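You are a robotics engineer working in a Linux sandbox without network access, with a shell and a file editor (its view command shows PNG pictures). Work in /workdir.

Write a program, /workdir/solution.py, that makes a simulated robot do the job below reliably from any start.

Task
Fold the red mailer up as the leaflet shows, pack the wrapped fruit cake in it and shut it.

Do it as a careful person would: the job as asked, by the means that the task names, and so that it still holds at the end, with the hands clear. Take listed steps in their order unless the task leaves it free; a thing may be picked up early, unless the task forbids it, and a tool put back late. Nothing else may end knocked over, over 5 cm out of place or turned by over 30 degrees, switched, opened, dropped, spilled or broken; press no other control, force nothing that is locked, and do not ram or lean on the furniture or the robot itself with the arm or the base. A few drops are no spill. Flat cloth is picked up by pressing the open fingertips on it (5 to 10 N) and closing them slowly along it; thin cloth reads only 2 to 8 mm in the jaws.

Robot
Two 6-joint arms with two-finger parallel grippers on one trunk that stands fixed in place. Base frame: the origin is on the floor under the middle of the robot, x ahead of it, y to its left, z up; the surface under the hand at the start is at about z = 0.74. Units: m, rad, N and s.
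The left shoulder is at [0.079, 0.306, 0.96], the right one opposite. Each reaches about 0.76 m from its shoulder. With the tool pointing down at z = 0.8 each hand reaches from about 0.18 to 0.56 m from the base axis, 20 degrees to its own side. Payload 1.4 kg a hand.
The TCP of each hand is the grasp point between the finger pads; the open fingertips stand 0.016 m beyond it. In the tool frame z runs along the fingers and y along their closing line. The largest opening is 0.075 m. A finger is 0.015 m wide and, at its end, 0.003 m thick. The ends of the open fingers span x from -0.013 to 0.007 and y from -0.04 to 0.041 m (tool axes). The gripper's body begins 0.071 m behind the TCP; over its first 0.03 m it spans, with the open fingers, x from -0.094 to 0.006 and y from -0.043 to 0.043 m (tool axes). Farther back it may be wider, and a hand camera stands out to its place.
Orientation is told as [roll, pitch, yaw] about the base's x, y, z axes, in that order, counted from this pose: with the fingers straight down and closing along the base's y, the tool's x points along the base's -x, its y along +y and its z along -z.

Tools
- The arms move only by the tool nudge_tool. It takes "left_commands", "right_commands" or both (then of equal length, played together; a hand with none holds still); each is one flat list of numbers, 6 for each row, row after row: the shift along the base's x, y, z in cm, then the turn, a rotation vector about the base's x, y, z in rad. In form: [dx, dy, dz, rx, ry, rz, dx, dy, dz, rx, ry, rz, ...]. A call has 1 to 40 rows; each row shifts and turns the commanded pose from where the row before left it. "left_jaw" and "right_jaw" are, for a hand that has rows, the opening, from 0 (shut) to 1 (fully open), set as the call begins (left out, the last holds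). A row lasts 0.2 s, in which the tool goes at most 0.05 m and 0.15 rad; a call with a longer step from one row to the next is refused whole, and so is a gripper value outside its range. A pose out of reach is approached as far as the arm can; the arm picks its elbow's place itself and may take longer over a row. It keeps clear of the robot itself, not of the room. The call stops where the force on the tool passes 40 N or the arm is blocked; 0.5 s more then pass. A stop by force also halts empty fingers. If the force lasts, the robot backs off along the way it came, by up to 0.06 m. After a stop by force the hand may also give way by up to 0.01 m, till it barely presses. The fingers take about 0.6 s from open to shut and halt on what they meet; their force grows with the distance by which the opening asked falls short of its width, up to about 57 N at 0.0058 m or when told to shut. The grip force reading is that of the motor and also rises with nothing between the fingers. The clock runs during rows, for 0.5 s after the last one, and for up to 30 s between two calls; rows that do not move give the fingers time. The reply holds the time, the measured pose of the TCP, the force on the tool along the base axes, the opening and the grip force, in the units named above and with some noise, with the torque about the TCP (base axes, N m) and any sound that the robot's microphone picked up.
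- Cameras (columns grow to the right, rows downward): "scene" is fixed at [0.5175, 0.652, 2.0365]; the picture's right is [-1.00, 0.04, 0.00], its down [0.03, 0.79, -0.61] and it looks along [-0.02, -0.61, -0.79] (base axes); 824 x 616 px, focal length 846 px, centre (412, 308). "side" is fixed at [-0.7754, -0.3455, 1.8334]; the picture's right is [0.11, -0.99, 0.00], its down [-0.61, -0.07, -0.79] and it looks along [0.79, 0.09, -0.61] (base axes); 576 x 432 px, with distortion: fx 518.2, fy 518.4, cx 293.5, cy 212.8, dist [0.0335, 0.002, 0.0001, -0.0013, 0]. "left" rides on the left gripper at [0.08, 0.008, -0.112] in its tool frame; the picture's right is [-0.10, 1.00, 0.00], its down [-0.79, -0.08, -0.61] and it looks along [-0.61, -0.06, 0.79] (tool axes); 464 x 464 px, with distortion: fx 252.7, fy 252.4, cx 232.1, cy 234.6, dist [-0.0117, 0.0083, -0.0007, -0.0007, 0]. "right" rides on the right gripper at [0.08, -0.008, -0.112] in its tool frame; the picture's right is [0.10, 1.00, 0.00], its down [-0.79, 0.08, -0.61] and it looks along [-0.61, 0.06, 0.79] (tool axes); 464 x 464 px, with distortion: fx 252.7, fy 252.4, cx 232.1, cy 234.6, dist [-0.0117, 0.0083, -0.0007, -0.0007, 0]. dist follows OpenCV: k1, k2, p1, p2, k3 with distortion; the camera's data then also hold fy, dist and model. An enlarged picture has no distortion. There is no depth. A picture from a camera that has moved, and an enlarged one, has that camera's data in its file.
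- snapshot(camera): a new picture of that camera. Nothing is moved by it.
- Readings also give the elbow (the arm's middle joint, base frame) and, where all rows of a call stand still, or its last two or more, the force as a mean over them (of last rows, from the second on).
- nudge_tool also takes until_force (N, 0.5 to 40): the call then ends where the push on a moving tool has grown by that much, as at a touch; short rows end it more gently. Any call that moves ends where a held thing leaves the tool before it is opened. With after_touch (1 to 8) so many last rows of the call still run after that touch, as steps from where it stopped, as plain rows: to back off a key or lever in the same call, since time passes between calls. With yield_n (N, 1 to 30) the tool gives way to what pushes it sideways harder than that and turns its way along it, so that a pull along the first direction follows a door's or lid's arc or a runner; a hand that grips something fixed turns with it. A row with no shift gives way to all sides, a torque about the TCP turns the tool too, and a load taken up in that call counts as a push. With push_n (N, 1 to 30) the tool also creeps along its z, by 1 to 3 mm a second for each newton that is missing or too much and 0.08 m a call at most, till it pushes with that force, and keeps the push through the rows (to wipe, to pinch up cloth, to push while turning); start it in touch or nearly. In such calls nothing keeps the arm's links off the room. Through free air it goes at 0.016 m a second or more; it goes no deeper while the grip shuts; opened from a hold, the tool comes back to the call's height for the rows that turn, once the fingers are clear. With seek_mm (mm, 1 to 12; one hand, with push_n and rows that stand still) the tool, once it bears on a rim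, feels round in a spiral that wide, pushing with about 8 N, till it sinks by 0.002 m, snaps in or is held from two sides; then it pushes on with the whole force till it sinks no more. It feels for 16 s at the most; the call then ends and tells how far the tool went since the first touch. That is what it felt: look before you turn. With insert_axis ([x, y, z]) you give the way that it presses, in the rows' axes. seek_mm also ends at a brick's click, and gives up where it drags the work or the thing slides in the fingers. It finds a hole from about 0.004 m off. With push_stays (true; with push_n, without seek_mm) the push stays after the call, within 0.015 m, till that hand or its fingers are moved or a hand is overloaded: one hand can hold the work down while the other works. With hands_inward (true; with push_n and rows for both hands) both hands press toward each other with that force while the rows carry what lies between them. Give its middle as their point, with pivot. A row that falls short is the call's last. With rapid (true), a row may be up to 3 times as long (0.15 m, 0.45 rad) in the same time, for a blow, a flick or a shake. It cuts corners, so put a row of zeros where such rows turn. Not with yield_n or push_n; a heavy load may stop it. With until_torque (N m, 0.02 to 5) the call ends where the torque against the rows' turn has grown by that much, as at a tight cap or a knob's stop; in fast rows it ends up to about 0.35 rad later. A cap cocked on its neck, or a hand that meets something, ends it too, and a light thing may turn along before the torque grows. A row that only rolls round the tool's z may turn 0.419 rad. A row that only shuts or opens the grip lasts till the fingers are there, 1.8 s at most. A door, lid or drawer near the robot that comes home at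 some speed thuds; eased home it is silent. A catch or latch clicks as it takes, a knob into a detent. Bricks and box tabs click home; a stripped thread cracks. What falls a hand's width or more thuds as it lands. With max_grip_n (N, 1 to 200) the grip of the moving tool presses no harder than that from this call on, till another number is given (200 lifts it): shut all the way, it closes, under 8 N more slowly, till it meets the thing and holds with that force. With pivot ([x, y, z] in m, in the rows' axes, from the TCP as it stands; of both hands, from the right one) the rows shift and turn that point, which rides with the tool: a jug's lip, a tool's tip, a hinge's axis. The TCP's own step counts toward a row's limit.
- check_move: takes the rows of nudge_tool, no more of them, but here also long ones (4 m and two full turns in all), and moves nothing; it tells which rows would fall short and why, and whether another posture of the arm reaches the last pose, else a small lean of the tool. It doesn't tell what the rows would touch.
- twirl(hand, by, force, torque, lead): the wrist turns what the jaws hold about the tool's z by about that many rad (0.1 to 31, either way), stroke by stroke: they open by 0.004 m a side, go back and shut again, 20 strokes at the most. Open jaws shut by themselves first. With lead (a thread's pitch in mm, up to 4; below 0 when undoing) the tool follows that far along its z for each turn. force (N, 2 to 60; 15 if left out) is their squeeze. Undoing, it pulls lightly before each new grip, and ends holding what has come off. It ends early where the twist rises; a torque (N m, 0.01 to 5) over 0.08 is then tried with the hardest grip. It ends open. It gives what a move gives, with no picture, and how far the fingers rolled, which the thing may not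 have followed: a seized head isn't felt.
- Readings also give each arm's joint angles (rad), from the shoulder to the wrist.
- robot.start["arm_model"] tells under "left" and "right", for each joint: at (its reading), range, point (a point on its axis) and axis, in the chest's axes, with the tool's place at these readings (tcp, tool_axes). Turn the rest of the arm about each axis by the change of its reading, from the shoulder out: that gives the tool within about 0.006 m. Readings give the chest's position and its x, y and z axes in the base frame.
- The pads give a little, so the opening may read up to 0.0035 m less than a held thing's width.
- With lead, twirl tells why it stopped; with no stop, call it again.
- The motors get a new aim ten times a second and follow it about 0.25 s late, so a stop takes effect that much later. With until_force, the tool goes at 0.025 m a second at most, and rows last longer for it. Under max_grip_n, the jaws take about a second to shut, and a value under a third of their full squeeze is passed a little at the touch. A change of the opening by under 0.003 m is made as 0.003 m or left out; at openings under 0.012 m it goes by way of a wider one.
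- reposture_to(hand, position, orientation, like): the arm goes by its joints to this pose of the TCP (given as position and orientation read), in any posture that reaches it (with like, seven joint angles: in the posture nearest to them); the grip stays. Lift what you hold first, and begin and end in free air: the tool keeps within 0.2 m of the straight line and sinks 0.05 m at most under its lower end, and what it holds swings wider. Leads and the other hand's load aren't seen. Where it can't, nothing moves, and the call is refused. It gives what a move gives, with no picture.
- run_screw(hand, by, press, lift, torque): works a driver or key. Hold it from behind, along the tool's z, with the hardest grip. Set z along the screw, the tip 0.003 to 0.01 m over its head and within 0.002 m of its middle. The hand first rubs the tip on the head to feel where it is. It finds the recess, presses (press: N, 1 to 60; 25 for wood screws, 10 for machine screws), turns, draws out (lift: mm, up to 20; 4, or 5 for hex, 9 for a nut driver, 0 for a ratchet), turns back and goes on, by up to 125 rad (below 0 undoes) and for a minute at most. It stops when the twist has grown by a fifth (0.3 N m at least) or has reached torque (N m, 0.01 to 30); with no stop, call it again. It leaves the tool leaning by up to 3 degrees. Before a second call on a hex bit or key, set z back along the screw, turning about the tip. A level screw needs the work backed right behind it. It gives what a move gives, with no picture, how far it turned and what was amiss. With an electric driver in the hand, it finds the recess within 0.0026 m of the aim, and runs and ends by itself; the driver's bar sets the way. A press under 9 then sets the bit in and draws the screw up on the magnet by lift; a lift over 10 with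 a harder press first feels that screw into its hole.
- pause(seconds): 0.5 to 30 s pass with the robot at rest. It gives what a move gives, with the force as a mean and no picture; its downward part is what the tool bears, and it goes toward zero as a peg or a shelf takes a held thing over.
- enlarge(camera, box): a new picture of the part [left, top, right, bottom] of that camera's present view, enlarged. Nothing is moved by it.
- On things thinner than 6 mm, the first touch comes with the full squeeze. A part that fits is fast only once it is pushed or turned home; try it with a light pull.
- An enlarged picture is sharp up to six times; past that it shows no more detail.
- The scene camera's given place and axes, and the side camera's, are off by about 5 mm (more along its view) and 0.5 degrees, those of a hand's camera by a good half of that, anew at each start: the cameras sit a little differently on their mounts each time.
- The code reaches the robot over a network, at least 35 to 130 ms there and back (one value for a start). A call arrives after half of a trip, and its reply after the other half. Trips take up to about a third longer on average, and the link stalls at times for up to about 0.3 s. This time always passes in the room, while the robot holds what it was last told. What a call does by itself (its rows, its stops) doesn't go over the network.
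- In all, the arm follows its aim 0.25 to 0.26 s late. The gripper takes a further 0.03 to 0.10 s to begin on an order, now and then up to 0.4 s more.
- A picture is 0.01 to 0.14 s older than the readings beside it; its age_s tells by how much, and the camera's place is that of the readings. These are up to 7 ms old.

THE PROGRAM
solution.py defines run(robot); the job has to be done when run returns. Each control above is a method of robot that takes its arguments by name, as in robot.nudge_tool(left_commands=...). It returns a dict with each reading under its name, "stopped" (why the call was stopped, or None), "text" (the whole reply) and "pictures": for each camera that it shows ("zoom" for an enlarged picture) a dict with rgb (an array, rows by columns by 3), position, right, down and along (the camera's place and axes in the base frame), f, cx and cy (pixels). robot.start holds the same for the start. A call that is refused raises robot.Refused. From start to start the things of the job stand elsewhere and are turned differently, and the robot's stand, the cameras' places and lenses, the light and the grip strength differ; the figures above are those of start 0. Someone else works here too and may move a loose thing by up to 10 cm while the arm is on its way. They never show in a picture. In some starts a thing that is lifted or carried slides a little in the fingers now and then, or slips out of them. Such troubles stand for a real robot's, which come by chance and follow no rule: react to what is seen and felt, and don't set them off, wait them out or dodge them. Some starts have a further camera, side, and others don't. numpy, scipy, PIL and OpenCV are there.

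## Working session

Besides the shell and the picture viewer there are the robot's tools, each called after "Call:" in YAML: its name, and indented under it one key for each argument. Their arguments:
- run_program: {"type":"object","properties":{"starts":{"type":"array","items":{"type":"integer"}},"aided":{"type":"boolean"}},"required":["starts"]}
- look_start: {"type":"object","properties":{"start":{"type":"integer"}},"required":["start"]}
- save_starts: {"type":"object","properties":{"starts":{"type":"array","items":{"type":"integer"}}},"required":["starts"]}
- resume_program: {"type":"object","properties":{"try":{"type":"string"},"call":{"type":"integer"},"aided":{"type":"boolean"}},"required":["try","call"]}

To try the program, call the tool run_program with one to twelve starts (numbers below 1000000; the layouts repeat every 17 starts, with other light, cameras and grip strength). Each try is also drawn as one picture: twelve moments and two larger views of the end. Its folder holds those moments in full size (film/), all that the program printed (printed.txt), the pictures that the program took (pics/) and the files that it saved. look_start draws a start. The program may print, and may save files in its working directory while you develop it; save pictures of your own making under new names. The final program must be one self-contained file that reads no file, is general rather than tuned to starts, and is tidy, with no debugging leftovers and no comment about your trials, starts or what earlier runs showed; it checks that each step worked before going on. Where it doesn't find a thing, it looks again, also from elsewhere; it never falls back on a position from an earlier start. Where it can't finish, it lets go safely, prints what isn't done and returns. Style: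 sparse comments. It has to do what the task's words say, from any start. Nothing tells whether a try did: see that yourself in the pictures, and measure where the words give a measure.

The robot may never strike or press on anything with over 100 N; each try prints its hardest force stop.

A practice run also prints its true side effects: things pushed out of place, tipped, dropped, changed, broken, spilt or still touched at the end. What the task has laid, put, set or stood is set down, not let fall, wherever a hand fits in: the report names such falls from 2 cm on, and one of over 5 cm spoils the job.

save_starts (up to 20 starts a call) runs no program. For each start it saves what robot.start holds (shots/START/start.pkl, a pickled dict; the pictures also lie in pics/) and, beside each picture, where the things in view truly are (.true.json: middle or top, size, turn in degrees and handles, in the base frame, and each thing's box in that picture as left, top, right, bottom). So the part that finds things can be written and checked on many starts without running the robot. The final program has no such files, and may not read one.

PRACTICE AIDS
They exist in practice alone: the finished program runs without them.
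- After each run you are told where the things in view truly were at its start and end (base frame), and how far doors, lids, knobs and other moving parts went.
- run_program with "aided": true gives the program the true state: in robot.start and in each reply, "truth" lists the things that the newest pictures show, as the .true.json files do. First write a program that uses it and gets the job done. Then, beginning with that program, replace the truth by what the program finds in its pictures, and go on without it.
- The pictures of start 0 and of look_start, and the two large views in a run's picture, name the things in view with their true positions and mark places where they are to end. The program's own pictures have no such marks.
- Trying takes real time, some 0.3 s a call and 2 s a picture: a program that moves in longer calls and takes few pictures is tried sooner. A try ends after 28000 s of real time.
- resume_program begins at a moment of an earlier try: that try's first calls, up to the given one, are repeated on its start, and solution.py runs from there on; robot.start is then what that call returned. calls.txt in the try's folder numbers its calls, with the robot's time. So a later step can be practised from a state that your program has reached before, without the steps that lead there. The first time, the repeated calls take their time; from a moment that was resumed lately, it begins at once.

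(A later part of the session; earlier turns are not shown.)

```bash
cd /workdir && cat f2.py p4.py j1.py
```

```text
def ready(side, wide=False):
    """A pose clear of the mailer at every stage, from which the camera sees it."""
    if wide:
        return at(side, 25, 215, 275), hand(side, 90, 40, 112)
    return at(side, 25, 178, 275), hand(side, 90, 26, 120)


def before(side):
    """A pose from which the camera sees the mailer from the robot's side."""
    return at(side, -60, 150, 200), hand(side, 165, 14, 150)


DRAG_SPOTS = symmetric([(0, 75), (0, 140), (0, 208), (93, 70), (93, 133), (184, 0.1), (184, 70), (195, 120)])


def drag_hold(rig, side, track):
    """Tool axes with which a fingertip can follow a track, or None."""
    ways = (hand(side, 150, lean, 135) for lean in (18, 32))
    return next((R for R in ways if rig.reaches(side, *((point, R) for point in track))), None)


def drag(rig, room, route):
    """Slides the flat card along as much of a route as two fingertips far apart can follow."""
    rig.set_frame(BASE)
    for count in range(len(route), 1, -1):
        tracks = [level(track, CARD) for track in placed(DRAG_SPOTS, route[:count]).swapaxes(0, 1)
                  if room.depth(track).min() > 25 and room.clear(track).min() > 95 and track[:, 0].min() > 285]
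        left, right = ([(track, R) for track in tracks if (R := drag_hold(rig, s, track)) is not None] for s in SIDES)
        pairs = [(a, b) for a in left for b in right if (a[0] - b[0])[:, 1].min() > 140]
        if pairs:
            break
    else:
        raise Trouble('the fingers find no hold on the flat mailer')
    holds = dict(zip(SIDES, max(pairs, key=lambda pair: np.linalg.norm(pair[0][0][0] - pair[1][0][0]))))
    rig.move({s: [(track[0] + 170 * Z, R), (track[0] + 50 * Z, R)] for s, (track, R) in holds.items()}, jaws=0)
    for s, (track, R) in holds.items():
        press(rig, s, track[0], R, 11)
    rig.move({s: [(np.r_[point[:2], rig.aim[s][0][2]], R, 4 * unit(way) - 11 * Z) for point, way in zip(track[1:], np.diff(track, axis=0))]
              for s, (track, R) in holds.items()}, step=15, hold=2, tag='dragged')
    rig.move({s: [(None, None, -8 * Z), (rig.aim[s][0] + 8 * Z, None), (rig.aim[s][0] + 170 * Z, None)] for s in SIDES})
    return route[count - 1]


def moved(point, R, pose, start):
    """A hand's pose in the frame of a thing at its start, once it has gone with the thing to another pose."""
    spin = turn(Z, pose[2] - start[2])
    return np.r_[(pose - start)[:2], 0] @ turn(Z, start[2]) + spin @ point, spin @ R


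def carry(rig, route):
    """Slides the mailer along a route by its standing front wall."""
    side = LEFT if route[:, 1].mean() > -10 else RIGHT
    grip, R = take_front(rig, side, 40, 10)
    rig.go(side, *[moved(grip, R, pose, route[0]) for pose in route[1:]], step=15, hold=2, tag='carried')
    let_go(rig, side)
    return route[-1]


CAKE_GRASPS = [(turn(Z, end) @ (along, 0, 20), turn(Z, end) @ turn(X, tilt) @ hand(LEFT, 0, lean, 0))
               for along, tilt, lean in ((0, 0, 26), (0, 0, 36), (0, 0, 44), (0, 10, 36), (0, -10, 36), (22, 0, 44), (22, 10, 44),
                                         (22, -10, 44), (48, 0, 44)) for end in (0, 180)]
CAKE_WEIGHT = 3.5 * Z


def over(grasp, height):
    point, R = grasp
    return point + height * (Z - R[:, 2] * (0.5, 0.5, 0)), R


def cake_grasp(rig, sides, grasps):
    """The first hand and grasp, in the cake's frame, that are in reach, or None."""
    return next(((side, grasp) for side in sides for grasp in grasps if rig.reaches(side, grasp, over(grasp, 45))), None)


def turn_cake(rig):
    """Swings the nearer end of a cake that lies crosswise at arm's length toward the robot."""
    shoulders = {s: (rig.arms[s].points[0] - rig.origin) @ rig.axes for s in SIDES}
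    side = min(SIDES, key=lambda s: np.linalg.norm(shoulders[s]))
    signs = np.r_[np.sign(shoulders[side][:2]), 1]
    azimuth = np.degrees(np.arctan2(*(shoulders[side] + signs * (50, 0, 0))[1::-1]))
    R = hand(LEFT, azimuth, 44, azimuth)
    rig.go(side, *[(signs * point, R) for point in ((100, 40, 110), (100, 8, 50), (98, 6, 18))], jaws=0, hold=1)
    rig.go(side, *[(signs * point, R) for point in ((78, 8, 18), (58, 32, 18), (30, 58, 18))], step=8, hold=1, tag='turned')
    rig.go(side, *[(signs * point, R) for point in ((42, 72, 22), (50, 90, 110))])


def grip_cake(rig, side, grasp):
    rig.go(side, grasp, step=15, hold=1)
    rig.grip(side, 0, 5, hold=8)
    if not 30 < rig.opening(side) < 66:
        raise Trouble('the cake is not in the fingers')


def leave_cake(rig, side, opening=JAWS):
    rig.grip(side, opening, hold=3)
    rig.go(side, over(rig.aim[side][:2], 90), tag='left cake')


def shift_cake(rig, side, grasp, cake, goal):
    """Carries the gripped cake just over the table, as far toward a goal as the arm can."""
    change = goal - cake
    turns = (change[2] + 90) % 180 - 90 + np.array([0, 180, -180])
    ways = []
    for angle in turns:
        poses = [cake + share * np.r_[change[:2], angle] for share in np.linspace(0, 1, 13)]
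        ways.append(list(takewhile(lambda pose: rig.reaches(side, over(moved(*grasp, pose, cake), 12)), poses)) or [cake])
    way = max(ways, key=len)
    path = [moved(*grasp, pose, cake) for pose in way]
    rig.go(side, *[(point + 12 * Z, R, CAKE_WEIGHT) for point, R in path], step=15, carrying=True, tag='shifted')
    rig.go(side, path[-1], step=5, hold=1, carrying=True)
    leave_cake(rig, side)
    return way[-1]


def lay_cake(rig, side):
    """Carries the gripped cake round the lid, over the side wall and down on the mailer's floor."""
    grip, R, _ = rig.aim[side]
    down = turn(Y, -11) @ hand(side, 90, np.degrees(np.arccos(-R[2, 2])))
    spot, out = np.array([5, 0, CARD + 25.5]), max(side * grip[1], 250)
    way = [(grip + 15 * Z, R), (at(side, max(grip[0] - 60, 100), out, 35), R), (at(side, 40, 245, 35), R), (at(side, -15, 205, 112), down),
           (spot + (-14, 0, 84), down)]
    rig.go(side, *[(*pose, CAKE_WEIGHT) for pose in way], step=22, hold=1, carrying=True, tag='over')
    rig.go(side, (spot + (-3, 0, 20), down, CAKE_WEIGHT), step=15, carrying=True, tag='in')
    rig.go(side, (spot, down), step=6, hold=1, carrying=True, tag='down')
    rig.grip(side, 64, hold=3)
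    rig.go(side, (spot + (-16, 0, 110), down), tag='out')


def cake_dots(xs):
    return np.array([(x, y, z) for x in xs for y in (-14, 14) for z in (22, 32)], float)


CAKE_PATTERN = [('cream', cake_dots((-60, -45))), ('green', cake_dots((-13, 13))), ('cream', cake_dots((45, 60)))]
FOLDS = list(PANELS)[1:]


def find_cake(views, centre, reach):
    """The pose of the cake on the table within reach of a centre, or None."""
    found = [(*search([view], CAKE_PATTERN, centre, (*reach, 90), (11, 11, 15)), view) for view in views]
    found = sorted((one for one in found if one[1] > 0.5), key=lambda one: -one[1])
    for guess, _, _ in found:
        seeing = [view for pose, _, view in found if np.linalg.norm((pose - guess)[:2]) < 40]
        pose, good, count = fit(seeing, 'cake', lambda x: [laid(face, x) for face in CAKE], guess, (15, 15, 10))
        find_cake.info = len(seeing), good, count
        if good > max(30, 0.55 * count):
            return pose
    return None


def fit_mailer(views, pose, angles, loose):
    """The mailer's pose and folds nearest to a guess, after the share of its pixels that they do not explain."""
    def shape(x):
        return [laid(face, x) for face in mailer_faces(dict(zip(FOLDS, x[3:])))]

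    guess, spread = [*pose, *(angles[name] for name in FOLDS)], [10, 10, 5, *(20 if name in loose else 3 for name in FOLDS)]
    x = fit(views, 'mailer', shape, guess, spread)[0]
    wrong, right = np.sum([view.mismatch('mailer', shape(x)) for view in views], 0)
    return wrong / (wrong + right + 1), x[:3], dict(zip(FOLDS, x[3:]))


def find_mailer(views, pose, angles, outcome):
    """Tries the folds that a step should have left and those before it; searches around if neither fits."""
    return min((fit_mailer(views, pose, guess, outcome) for guess in ({**angles, **outcome}, angles)[:1 + bool(outcome)]), key=lambda found: found[0])


OVERVIEW = [{LEFT: ((390, 300, 320), (195, 30, 195)), RIGHT: ((360, -170, 320), (180, 22, 180))},
            {LEFT: ((360, 130, 320), (180, 22, 180)), RIGHT: ((410, -220, 320), (170, 38, 170))}]
AROUND = {LEFT: [(199, 25, 149), (111, 35, 111), (89, 35, 159), (67, 35, 137)],
          RIGHT: [(177, 22, 177), (199, 35, 129), (243, 35, 173), (89, 35, 159)]}
CLOSE = [((0, 190, 150), (170, 8, 90)), ((-10, 70, 120), (180, 24, 180)), ((-30, 30, 150), (90, 0, 90)), ((-20, 90, 130), (90, 28, 100)),
         ((-20, 20, 170), (235, 14, 130)), ((50, 110, 150), (215, 42, 115)), ((110, 90, 130), (150, 35, 125))]


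class Eyes:
    """Takes the hand cameras' pictures, and calibrates the arms on the flat card."""

    def __init__(self, robot, rig):
        self.robot, self.rig = robot, rig
        self.views, self.sightings, self.fingertips, self.poses = [], [], [], []

    def view(self, side):
        picture = self.robot.snapshot(camera=NAME[side])['pictures'][NAME[side]]
        return View(picture, self.rig.arms[side], self.rig.opening(side))

    def views_from(self, poses):
        self.rig.move({side: [pose] for side, pose in poses.items()}, hold=2)
        return [self.view(side) for side in poses]

    def sight(self, views):
        """Calibrates anew with these pictures of the flat card, and tells how many showed it well."""
        pose, before = self.poses[-1], len(self.sightings)
        for view in views:
            found = sight_blank(view, pose) or sight_blank(view, search([view], BLANK_PATTERN, pose, (150, 150, 16), (15, 15, 4))[0])
            self.sightings += [(view, *found, len(self.poses) - 1)] if found else []
        self.poses = list(calibrate(list(self.rig.arms.values()), self.sightings, self.fingertips, self.poses))
        for view in self.views:
            view.place()
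        self.rig.aim_here()
        return len(self.sightings) - before

    def facing(self, side, target, R, height=295):
        """A pose over the free middle of the table from which the camera has the target in its open field."""
        eye, sight = R @ self.rig.arms[side].eye, R @ (-0.24, 0, 0.97)
        x, y, _ = np.r_[target[:2], 0] + sight * (height + eye[2]) / sight[2] - eye
        return at(side, np.clip(x, 300, 450), np.clip(side * y, -110, 260), height), R

    def circle(self, target):
        """Pictures of a spot on the table from all around."""
        rig, views = self.rig, []
        rig.set_frame(BASE)
        for side in SIDES[::-1]:
            rig.go(-side, (at(-side, 370, 380, 310), hand(-side, 180, 25, 180)))
            for axes in AROUND[side]:
                pose = self.facing(side, target, hand(side, *axes))
                views += self.views_from({side: pose}) if rig.reaches(side, pose) else []
        return views

    def overview(self):
        self.rig.set_frame(BASE)
        return [view for poses in OVERVIEW for view in self.views_from({s: (point, hand(s, *axes)) for s, (point, axes) in poses.items()})]

    def spot_blank(self, views):
        guesses = [(*search([view], BLANK_PATTERN, (450, 0, 0), (250, 400, 180), (25, 25, 8)), view) for view in views]
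        return next(([pose] for pose, _, view in sorted(guesses, key=lambda guess: -guess[1]) if sight_blank(view, pose)), [])

    def survey(self):
        """Looks over the table and finds the flat card."""
        rig = self.rig
        self.views = [View(self.robot.start['pictures'][NAME[s]], rig.arms[s], rig.opening(s)) for s in SIDES]
        rig.move({s: [((max(rig.aim[s][0][0], 345), rig.aim[s][0][1], 315), hand(s, 180, 24, 180))] for s in SIDES}, jaws=JAWS)
        self.views += self.overview()
        self.poses = self.spot_blank(self.views) or self.spot_blank(self.circle((400, -100)))
        if not self.poses:
            raise Trouble('the flat mailer was not found')
        self.sight(self.views)
        self.views += self.circle(laid(50 * X, self.poses[0]))
        for arm in rig.arms.values():
            own = [view for view in self.views if view.arm is arm]
            self.fingertips.append((own[0], find_fingertips(own)))
        self.sight([view for view in self.views if all(view is not old[0] for old in self.sightings)])

    def study(self, pose, home):
        """Calibrates on the flat card in the postures that the work will need."""
        rig = self.rig
        rig.set_frame(home)
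        views = self.views_from({s: ready(s) for s in SIDES})
        for side in SIDES:
            rig.go(-side, ready(-side, True))
            for point, axes in CLOSE:
                views += self.views_from({side: (at(side, *point), hand(side, *axes))})
            rig.go(side, ready(side, True))
        self.poses.append(pose)
        if self.sight(views) < len(views) / 2:
            raise Trouble('the flat mailer was not seen well enough')


class Job:
    """Takes the leaflet's steps in their order, and looks after each whether it worked."""

    def __init__(self, robot):
        self.rig = Hands(robot, robot.start)
        self.eyes = Eyes(robot, self.rig)
        self.pose = self.cake = self.room = None
        self.packed = False

    def withdraw(self):
        self.rig.set_frame(np.clip(self.pose, (375, -130, -8), (430, 95, 8)))
        return self.eyes.views_from({s: ready(s, self.packed) for s in SIDES})

    def back_off(self):
        """Frees both hands after a mishap."""
        rig = self.rig
        for side in SIDES:
            if rig.opening(side) > 0.5:
                with suppress(Trouble):
                    rig.grip(side, min(rig.opening(side) + 20, JAWS))
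        for side in sorted(SIDES, key=lambda s: -rig.aim[s][0][2]):
            point, R, _ = rig.aim[side]
            if point[2] < 200:
                with suppress(Trouble):
                    point = point - 50 * R[:, 2] + 10 * Z
                    rig.go(side, (point, R), (np.r_[point[:2], max(point[2], 130)], R), step=15, hold=3)
        rig.sync()

    def look(self, outcome={}):
        """Finds the mailer and its folds anew, and makes its frame that of the hands."""
        views = self.withdraw()
        views += self.eyes.views_from({s: before(s) for s in SIDES})
        self.rig.move({s: [ready(s, self.packed)] for s in SIDES})
        _, self.pose, self.rig.angles = find_mailer(views, self.pose, self.rig.angles, outcome)
        seen = None if self.packed else find_cake(views, self.cake, (120, 120))
        self.cake = self.cake if seen is None else seen
        self.rig.set_frame(self.pose)

    def look_for_cake(self, views):
        for pictures in (lambda: views, self.eyes.overview, lambda: self.eyes.circle((620, 50))):
            self.cake = find_cake(pictures(), (550, 0, 0), (300, 500))
            if self.cake is not None:
                return
        raise Trouble('the cake was not found')

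    def map_room(self):
        eyes = self.eyes
        self.room = Room(*table_votes(eyes.views, eyes.poses[0]), eyes.poses[0], self.first_cake)

    def reach_cake(self, sides, grasps):
        """Comes over the cake until it is seen to lie between the fingers; tells the hand and grasp, or None."""
        rig, side = self.rig, None
        for _ in range(6):
            rig.set_frame(self.cake)
            found = cake_grasp(rig, [side] if side else sides, grasps)
            if not found:
                if side:
                    rig.go(side, over(rig.aim[side][:2], 70))
                return None
            if not side:
                rig.go(found[0], over(found[1], 130), jaws=JAWS)
            side, grasp = found
            views = self.eyes.views_from({side: over(grasp, 45)})
            seen = find_cake(views, self.cake, (110, 110))
            if seen is None:
                raise Trouble('the cake is not where it was')
            seen[2] = self.cake[2] + (seen[2] - self.cake[2] + 90) % 180 - 90
            still, self.cake = np.abs(seen - self.cake).max() < 4, seen
            if still:
                rig.set_frame(self.cake)
                return found
        raise Trouble('the cake does not lie still')

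    def park_cake(self, needed):
        rig = self.rig
        packer, goal = self.room.parking(self.cake, needed, {s: rig.arms[s].points[0] for s in SIDES})
        rig.set_frame(self.cake)
        if not cake_grasp(rig, SIDES, CAKE_GRASPS[2:]):
            return turn_cake(rig)
        found = self.reach_cake((packer, -packer), CAKE_GRASPS[2:])
        if found:
            grip_cake(rig, *found)
            self.cake = shift_cake(rig, *found, self.cake, goal)

    def pack_cake(self):
        rig = self.rig
        side = LEFT if ((self.cake - self.pose) @ heading(self.pose[2] + 90)) > 0 else RIGHT
        found = self.reach_cake([side], CAKE_GRASPS[:4])
        if not found:
            return self.park_cake(self.room.needed(self.pose, {'work': self.pose}))
        grip_cake(rig, *found)
        rig.set_frame(self.pose)
        lay_cake(rig, side)
        self.packed = True

    def try_to(self, action, *arguments, outcome={}):
        try:
            action(*arguments)
        except Trouble as trouble:
            print(f'Trying again: {trouble}')
            self.back_off()
        self.look(outcome)

    def in_the_way(self, needed):
        return not self.packed and needed(placed(CAKE_OUTLINE, self.cake)).min() < 10

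    def slide(self, goal):
        route = self.room.route(self.pose, goal)
        self.pose = carry(self.rig, route) if self.rig.angles['front'] > 60 else drag(self.rig, self.room, route)

    def arrange(self, stage):
        """Gets the cake out of the way and the mailer to where the stage needs it."""
        room = self.room
        for _ in range(12):
            if room.suits(stage, self.pose) and not self.in_the_way(room.needed(self.pose, {stage: self.pose})):
                return
            needed = room.needed(self.pose, {name: room.goals[name] for name in (['edge', 'lift'] if stage == 'edge' else [stage])})
            if self.in_the_way(needed):
                self.try_to(self.park_cake, needed)
            else:
                self.try_to(self.slide, room.goals[stage])
        raise Trouble('the mailer and the cake could not be put in place')

    def fold(self, what, stage, least, outcome, action, *arguments):
        """Repeats an action until the folds that it is to make are seen to stand."""
        for _ in range(4):
            if all(self.rig.angles[name] >= angle for name, angle in least.items()):
                return
            self.arrange(stage)
            self.try_to(action, self.rig, *arguments, outcome=outcome)
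        if any(self.rig.angles[name] < angle for name, angle in least.items()):
            raise Trouble(f'{what} would not stay folded')

    def set_out(self):
        eyes = self.eyes
        eyes.survey()
        self.pose = eyes.poses[0]
        self.look_for_cake(eyes.views)
        self.first_cake = self.cake
        self.map_room()
        self.withdraw()
        self.arrange('edge')
        eyes.study(self.pose, self.room.home)
        self.pose = eyes.poses[-1]
        self.map_room()
        self.look()

    def raise_ends(self):
        edge = self.room.edge
        self.fold('the front wall', 'edge', {'front': 72}, {'front': 86}, fold_front_wall, edge, 160)
        self.fold('the back wall', 'lift', {'back': 22}, {'back': 36}, lift_back_wall, self.room.lifter)
        self.fold('the back wall', 'lift', {'back': 72}, {'back': 88, ('back ear', LEFT): -13, ('back ear', RIGHT): -13}, crease_back_wall, edge, 150)

    def turn_in_ears(self):
        for wall in ('back', 'front'):
            for side in SIDES:
                ear = f'{wall} ear', side
                self.fold('an ear', 'work', {ear: 60}, {ear: 87, wall: 72}, fold_ear, side, wall, self.room.edge, 160 if wall == 'back' else 155)

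    def lock_sides(self):
        sides = self.room.edge, -self.room.edge
        for side in sides:
            self.fold('a side wall', 'work', {('outer', side): 22}, {('outer', side): 33, 'front': 83}, crease_side, side)
        for side in sides:
            locked = {('outer', side): 90, ('rim', side): 81, ('inner', side): 98, ('front ear', side): 90, ('back ear', side): 90, 'front': 89, 'back': 89}
            self.fold('a side wall', 'work', {('outer', side): 82}, locked, roll_side, side)

    def pack(self):
        for _ in range(5):
            self.arrange('work')
            self.try_to(self.pack_cake)
            if self.packed:
                return
        raise Trouble('the cake could not be packed')

    def shut(self):
        side = LEFT if self.room.home[1] > -30 else RIGHT
        for s in SIDES:
            self.fold('a lid wing', 'work', {('wing', s): 80}, {('wing', s): 90}, fold_wing, s, 152)
        self.fold('the tuck flap', 'work', {'flap': 50}, {'flap': 62, 'lid': -4}, crease_flap, side, 114)
        self.fold('the lid', 'work', {'lid': 35}, {'lid': 50}, crease_lid, side)
        self.fold('the lid', 'work', {'lid': 85, 'flap': 80}, {'lid': 90, 'flap': 90}, tuck_flap, side)
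```

```bash
cd /workdir && cat dev.py x1.py x2.py b.sh dry.py fake.py off.py
```

```text
import pickle, os, time
TN={'front wall':'front','back wall':'back','lid':'lid','tuck flap':'flap'}
for _s in SIDES:
    for _a,_b in (('front ear','front ear'),('back ear','back ear'),('outer wall','outer'),('wall top','rim'),('inner wall','inner'),('lid wing','wing')): TN[NAME[_s]+' '+_a]=(_b,_s)
def sn(k): return k[:2] if isinstance(k,str) else 'RL'[k[1]>0]+(k[0][0]+'e' if 'ear' in k[0] else k[0][0])
def f1(v): return '['+' '.join('%.1f'%x for x in v)+']'
def f0(v): return '['+' '.join('%d'%round(x) for x in v)+']'
class T:
    start=None; ang={}; shown={}; box=None; cake=None; gauge=None; log=[]; marks=[]; calls=0; tilt=0; ctilt=0; cz=0
def note(reply):
    for t in reply.get('truth',[]):
        if t['name']=='red mailer': T.box=np.r_[np.array(t['centre'][:2])*1000,t['yaw']+90]; T.tilt=t['tilt']
        elif 'cake' in t['name']: T.cake=np.r_[np.array(t['centre'][:2])*1000,t['yaw']]; T.ctilt=t['tilt']; T.cz=t['centre'][2]*1000-740
        elif t['name'][11:] in TN: T.ang[TN[t['name'][11:]]]=t['now']
def mine(p):
    a,b=T.gauge; return np.r_[b[:2]+turn(Z,b[2]-a[2])[:2,:2]@(p-a)[:2],p[2]+b[2]-a[2]]
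def wrap(d,m=360): return np.r_[d[:2],(d[2]+m/2)%m-m/2]
class Spy:
    def __init__(s,robot): s.r=robot; s.start=robot.start; s.Refused=robot.Refused; note(s.start)
    def __getattr__(s,name):
        def call(**k):
            r=getattr(s.r,name)(**k); T.calls+=1; note(r); return r
        return call
_Hands=Hands
class Hands(_Hands):
    def move(s,paths,tag=None,**k):
        try: _Hands.move(s,paths,**k)
        except Trouble as e:
            s.say('TROUBLE %s %s'%(tag,e),paths); raise
        if tag: s.say(tag,paths)
        elif s.extra(): print('  ',s.extra())
    def extra(s):
        return ''.join(' <'+l[:150]+'>' for l in s.reply['text'].split('\n') if l and not l.startswith(('t:','left_','right_','left joints','right joints','chest','stops so','stopped')))
    def say(s,tag,hs=()):
        o='   '+tag
        for h in hs: o+=' %s%s e%s F%s w%.1f'%(NAME[h][0],f0(s.tip(h)[0]),f0(s.tip(h)[0]-s.aim[h][0]),f0(s.axes.T@s.reply.get(NAME[h]+'_mean force',s.read(h,'ft_force'))),s.opening(h))
        if T.gauge is not None and T.box is not None:
            for nm,p,tl in (('box',T.box,T.tilt),('cake',T.cake,T.ctilt)):
                if np.abs(p-T.shown.get(nm,0)).max()>1.5 or abs(tl-T.shown.get(nm+'t',0))>1:
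                    q=mine(p); o+=' %s%s/%d'%(nm,f0(wrap(np.r_[(s.axes.T@(np.r_[q[:2],740]-s.origin))[:2],q[2]-np.degrees(rotvec(s.axes)[2])])),tl); T.shown[nm]=p; T.shown[nm+'t']=tl
        for k,v in T.ang.items():
            if abs(v-T.shown.get(k,0))>1.5: o+=' %s=%d'%(sn(k),round(v)); T.shown[k]=v
        print(o+s.extra())
_Eyes=Eyes
class Eyes(_Eyes):
    def view(s,side):
        pic=s.robot.snapshot(camera=NAME[side])['pictures'][NAME[side]]; H=s.rig
        T.log.append(dict(side=side,pic=pic,w=H.opening(side),err=H.arms[side].errors.copy(),box=T.box,cake=T.cake,ang=dict(T.ang),gauge=T.gauge,call=T.calls,ctilt=T.ctilt))
        v=View(pic,H.arms[side],H.opening(side)); v.n=len(T.log)-1; return v
    def sight(s,views):
        n=_Eyes.sight(s,views); T.gauge=None if T.box is None else (T.box,s.poses[-1])
        print('cal %d/%d'%(n,len(views)),*map(f1,s.poses),'true',T.box,'rms %.2f'%np.sqrt(np.mean(calibrate.left**2))); return n
_find_mailer=find_mailer
def find_mailer(views,pose,angles,outcome):
    t=time.time(); bad,p,a=_find_mailer(views,pose,angles,outcome); T.marks.append(('mailer',[v.n for v in views],pose,dict(angles),outcome,p,a))
    o='look #%d bad %.3f %s'%(T.calls,bad,f0(p))
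    if T.gauge is None: print(o,*['%s=%d'%(sn(k),round(a[k])) for k in a if k in outcome or abs(a[k]-angles[k])>3]); return bad,p,a
    e=wrap(p-mine(T.box)); print(o,'err',f1(e),*['%s=%d(%d)'%(sn(k),round(a[k]),round(T.ang[k])) for k in a if k in outcome or abs(a[k]-T.ang[k])>5])
    if CHEAT:
        a={k:(T.ang[k] if abs(a[k]-T.ang[k])>3 else a[k]) for k in a}
        if np.abs(e).max()>5: p=p-e; print('   (true pose used)')
        bad=0
    return bad,p,a
_find_cake=find_cake
def find_cake(views,centre,reach):
    p=_find_cake(views,centre,reach); T.marks.append(('cake',[getattr(v,'n',-1) for v in views],centre,reach,p))
    print('   cake',None if p is None else (f0(p),_find_cake.info if hasattr(_find_cake,'info') else find_cake.info,f1(wrap(p-mine(T.cake),180)) if T.gauge else ''))
    if CHEAT and T.gauge and len(views)==1 and (p is None or np.abs(wrap(p-mine(T.cake),180)).max()>6): p=mine(T.cake); print('   (true cake used)')
    return p
_Job=Job
class Job(_Job):
    def map_room(s):
        _Job.map_room(s); r=s.room; print('room',r.angle,'%.0f'%r.offset,*map(f0,r.goals.values()),NAME[r.lifter])
    def try_to(s,action,*a,**k):
        print('>',action.__name__,*[x for x in a if isinstance(x,int)],'#%d'%T.calls,'t%.0f'%s.rig.reply['t']); s.save()
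        if STOP(s,action): raise SystemExit
        _Job.try_to(s,action,*a,**k)
    def save(s):
        T.marks.append(('state',T.calls,dict(pose=s.pose,cake=s.cake,angles=dict(s.rig.angles),packed=s.packed,gauge=T.gauge,err={k:a.errors for k,a in s.rig.arms.items()},sent=dict(s.rig.sent),room={k:getattr(s.room,k) for k in ('angle','offset','edge','home','lifter','goals')},field=np.float16(s.room.clear(MAP[...,:2])),truth=(T.box,T.cake,dict(T.ang)),extra={k:v for k,v in s.__dict__.items() if k not in('rig','eyes','room')})))
def dump(robot):
    st=T.start or dict(robot.start)
    for l in T.log: l['pic']=dict(l['pic'],rgb=cv2.imencode('.png',l['pic']['rgb'],[cv2.IMWRITE_PNG_COMPRESSION,1])[1])
    pickle.dump((st,T.log,T.marks),open('log.pkl','wb'))
CHEAT=True
STOP=lambda job,action: False
def resumed(robot,run,call):
    import glob
    st,_,marks=pickle.load(open(glob.glob(f'/workdir/runs/{run}*/log.pkl')[0],'rb')); S=[m[2] for m in marks if m[0]=='state' and m[1]==call][-1]
    T.start=st; T.calls=call; T.gauge=S['gauge']; job=Job.__new__(Job); spy=Spy(robot)
    if 'truth' in S: T.box,T.cake,T.ang=S['truth']; T.shown=dict(T.ang); note(robot.start)
    rig=job.rig=Hands.__new__(Hands); rig.robot=spy; rig.reply=robot.start; rig.clicks=0; rig.angles=dict(S['angles']); rig.arms={s:Arm(st,s) for s in SIDES}
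    for s in SIDES: rig.arms[s].correct(S['err'][s])
    job.eyes=Eyes(spy,rig); job.__dict__.update(S.get('extra',{})); job.pose,job.cake,job.packed=S['pose'],S['cake'],S['packed']
    r=job.room=Room.__new__(Room); r.__dict__.update(S['room']); F=np.float32(S.get('field',np.full(MAP.shape[:2],200.)))
    r.clear=lambda points: ndimage.map_coordinates(F,np.moveaxis(points-CORNER,-1,0)/CELL,order=1,mode='nearest')
    r.costs={'edge':r.edge_cost,'lift':lambda poses:r.lifting_cost(poses,r.lifter),'work':r.work_cost}
    rig.origin,rig.axes=np.r_[job.pose[:2],TABLE],turn(Z,job.pose[2]); rig.sent=dict(S['sent'])
    rig.aim={}
    for s in SIDES:
        tcp,R=rig.sent[s]; tip,R=rig.arms[s].pose(rig.arms[s].posture(tcp+TIP*R[:,2],R)); rig.aim[s]=(rig.axes.T@(tip-rig.origin),rig.axes.T@R,np.zeros(6))
    return job
def play(robot,job,*parts):
    try:
        for part in parts: part()
        print('DONE')
    except Trouble as e: print('GAVE UP',e)
    except SystemExit: pass
    finally:
        try: job.save()
        except Exception: pass
        dump(robot)
def st(M,s):
    a=T.ang; print('      grip %.0f  %.1f %.1f %.1f'%(M.read(s,'grasp_force'),*(a.get((k,s),0) for k in ('outer','rim','inner'))),'tab',f1(on(('inner',s),(32,s*242,1.5),a)))


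def run(robot):
    job = Job(Spy(robot))
    play(robot, job, job.set_out, job.raise_ends, job.turn_in_ears, job.lock_sides, job.pack, job.shut)


def run(robot):
    job = resumed(robot, '072', 441)
    T.n = 0
    def stop(job, action):
        T.n += 1
        return T.n > 4 or T.tilt > 20
    globals()['STOP'] = stop
    play(robot, job, job.shut)
cat k1.py f1.py p1.py p2.py p3.py f2.py p4.py j1.py dev.py "$@" > solution.py
"""dry run of the whole job with ideal arms and make-believe perception: python3 dry.py LAYOUT"""
import sys,pickle,io,contextlib
for f in 'k1 f1 p1 p2 p3 f2 p4 j1'.split(): exec(open(f+'.py').read())
from lays import *
src=open('syn.py').read(); exec(src[src.index('def frame'):src.index('def cloud')])
np.set_printoptions(precision=0,suppress=True,linewidth=200)
class Fake:
    def __init__(s,i):
        s.start=pickle.load(open(f'shots/{i}/start.pkl','rb')); s.arm={k:Arm(s.start,k) for k in SIDES}; s.n=0; s.t=0; s.width=3
        s.r={k:v for k,v in s.start.items() if k not in('pictures','arm_model')}; s.r.update(text='',stopped=None); s.pts=[]
    def nudge_tool(s,**k):
        s.n+=1
        for h in SIDES:
            n=NAME[h]; rows=np.reshape(k.get(n+'_commands',[]),(-1,6)); assert len(rows)<=40
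            p=np.array(s.r[n+'_position'])*1000; R=Rotation.from_euler('xyz',s.r[n+'_orientation']).as_matrix()@DOWN; q=None
            for w in rows:
                assert np.linalg.norm(w[:3])<=5 and np.linalg.norm(w[3:])<=.15
                p,R=p+w[:3]*10,rot(w[3:])@R; q=s.arm[h].posture(p+TIP*R[:,2],R)
                if q is None or s.arm[h].margin(q)<0: print('  BEYOND',n,s.n,p,None if q is None else '%.1f'%np.degrees(s.arm[h].margin(q)))
            s.r[n+'_position']=p/1000; s.r[n+'_orientation']=Rotation.from_matrix(R@DOWN).as_euler('xyz')
            if q is not None: j=np.zeros(7); j[JOINTS]=q; s.r[n+'_joint angles']=j
            if n+'_jaw' in k: s.r[n+'_opening']=max(k[n+'_jaw']*.075,.055 if k['max_grip_n']==5 else .003)
        s.t+=.5+.2*max(len(k.get(NAME[h]+'_commands',[])) for h in SIDES)/6; return dict(s.r)
    def pause(s,seconds): s.t+=seconds; return dict(s.r)
Hands.say=lambda *a:None
st=lambda *a:None
_move=Hands.move
Hands.move=lambda s,paths,tag=None,**k:_move(s,paths,**k)
def dry(i):
    global find_cake,find_mailer,table_votes,Room
    room,pose,cake=synth(i); R=Fake(i); job=Job(R); E=job.eyes
    E.view=lambda side:None
    def survey(): E.overview(); E.poses=[pose]; E.circle(laid(50*X,pose))
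    E.survey=survey; E.sight=lambda v:len(v); job.map_room=lambda:setattr(job,'room',room)
    find_cake=lambda v,c,r:(cake if job.cake is None else job.cake).copy()
    find_mailer=lambda v,p,a,o:(0,p,{**a,**o})
    t=job.try_to
    def try_to(action,*a,**k):
        t(action,*a,**k); n=action.__name__
        if n in('park_cake','pack_cake') and not job.packed: print(' cake',job.cake,end='')
        if n=='slide': print(' box',job.pose,end='')
    job.try_to=try_to
    _turn=turn_cake
    def turned(rig):
        _turn(rig); print(' turned',end=''); job.cake=job.cake+(0,0,-40 if job.cake[1]<10 else 40)
    globals()['turn_cake']=turned
    print(i,end=':')
    try:
        for part in (job.set_out, job.raise_ends, job.turn_in_ears, job.lock_sides, job.pack, job.shut): part()
        print(' DONE calls',R.n,'t %.0f'%R.t)
    except Trouble as e: print(' GAVE UP',e)
    globals()['turn_cake']=_turn
for i in sys.argv[1:]: dry(int(i))
"""dry run of solution.py with ideal arms: python3 fake.py START"""
from lib0 import *
import sys,runpy,os,copy
class Refused(Exception): pass
class Fake:
    Refused=Refused
    def __init__(s,i):
        s.start=pickle.load(open(f'/workdir/shots/{i}/start.pkl','rb')); s.arm={h:Arm(s.start,h) for h in ('left','right')}
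        s.r={k:v for k,v in s.start.items() if k not in('pictures','arm_model')}; s.r['truth']=[]; s.r['text']=''; s.r['stopped']=None
        s.cmd={h:pose(s.r,h) for h in s.arm}; s.q={h:joints(s.r,h) for h in s.arm}; s.n=0
    def nudge_tool(s,**k):
        s.n+=1
        for h in s.arm:
            rows=np.reshape(k.get(h+'_commands',[]),(-1,6)); assert len(rows)<=40
            for w in rows:
                if np.linalg.norm(w[:3])>5 or np.linalg.norm(w[3:])>0.15: raise Refused('long row')
                p,R=s.cmd[h]; s.cmd[h]=(p+w[:3]/100,rot(w[3:])@R); s.q[h],e=s.arm[h].ik(*s.cmd[h],s.q[h])
                if e>0.001: print('FAKE: unreachable',h,s.n,e)
            p,R=s.cmd[h]; s.r[h+'_position']=list(p); s.r[h+'_orientation']=list(Ro.from_matrix(R@DOWN).as_euler('xyz'))
            q=np.zeros(7); q[IDX]=s.q[h]; s.r[h+'_joint angles']=list(q)
            if h+'_jaw' in k: s.r[h+'_opening']=max(k[h+'_jaw']*0.075,0.065 if 'max_grip_n' in k else 0)
        return dict(s.r)
    def pause(s,**k): return dict(s.r)
    def enlarge(s,**k): return {'pictures':{'zoom':s.start['pictures']['scene']}}
    def snapshot(s,camera): return {'pictures':{camera:s.start['pictures'][camera]}}
os.makedirs('/tmp/fk',exist_ok=True); os.chdir('/tmp/fk')
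runpy.run_path('/workdir/solution.py')['run'](Fake(int(sys.argv[1]) if sys.argv[1:] else 2))
import pickle,time,sys,glob,copy
for f in 'k1 f1 p1 p2 p3 f2 p4'.split(): exec(open(f+'.py').read())
np.set_printoptions(precision=1,suppress=True,linewidth=200)
def sn(k): return k[:2] if isinstance(k,str) else 'RL'[k[1]>0]+(k[0][0]+'e' if 'ear' in k[0] else k[0][0])
class Log:
    def __init__(s,run):
        s.st,s.log,s.marks=pickle.load(open(glob.glob(f'runs/{run}*/log.pkl')[0],'rb')); s.looks=[m for m in s.marks if m[0]=='mailer']; s.cakes=[m for m in s.marks if m[0]=='cake']
    def view(s,n):
        l=s.log[n]; a=Arm(s.st,l['side']); a.correct(l['err']); return View(dict(l['pic'],rgb=cv2.imdecode(l['pic']['rgb'],1)),a,l['w'])
    def truth(s,n,what='box'):
        l=s.log[n]; a,b=l['gauge']; p=l[what]
        return np.r_[b[:2]+turn(Z,b[2]-a[2])[:2,:2]@(p-a)[:2],p[2]+b[2]-a[2]],{k:l['ang'].get(k,0) for k in FOLDS}
def faces_at(pose,ang): return [laid(f,pose) for f in mailer_faces(ang)]
def show(v,faces=None,crop=False,r=2):
    im=np.clip(v.rgb[...,::-1],0,255).astype('u1').copy(); im[v.hidden]=im[v.hidden]*0.6+(90,0,0)
    if faces is not None:
        P=v.project(np.vstack(faces)[v.contour(faces)])
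        for p in P: cv2.circle(im,(int(p[0]*4),int(p[1]*4)),r*4,(0,255,0),-1,cv2.LINE_AA,2)
        if crop:
            c=np.clip(P,0,927); m=(c.min(0)+c.max(0))/2; h=min(464,int(np.ptp(c,axis=0).max()/2+20)); m=np.clip(m,h,928-h).astype(int); im=im[m[1]-h:m[1]+h,m[0]-h:m[0]+h]
    return im
def sheet(ims,cols=4,w=380):
    ims=[cv2.resize(i,(w,int(w*i.shape[0]/i.shape[1])),interpolation=cv2.INTER_AREA) for i in ims]
    while len(ims)%cols: ims.append(ims[0]*0)
    cv2.imwrite('v/m.png',np.vstack([np.hstack(ims[k:k+cols]) for k in range(0,len(ims),cols)]))
```

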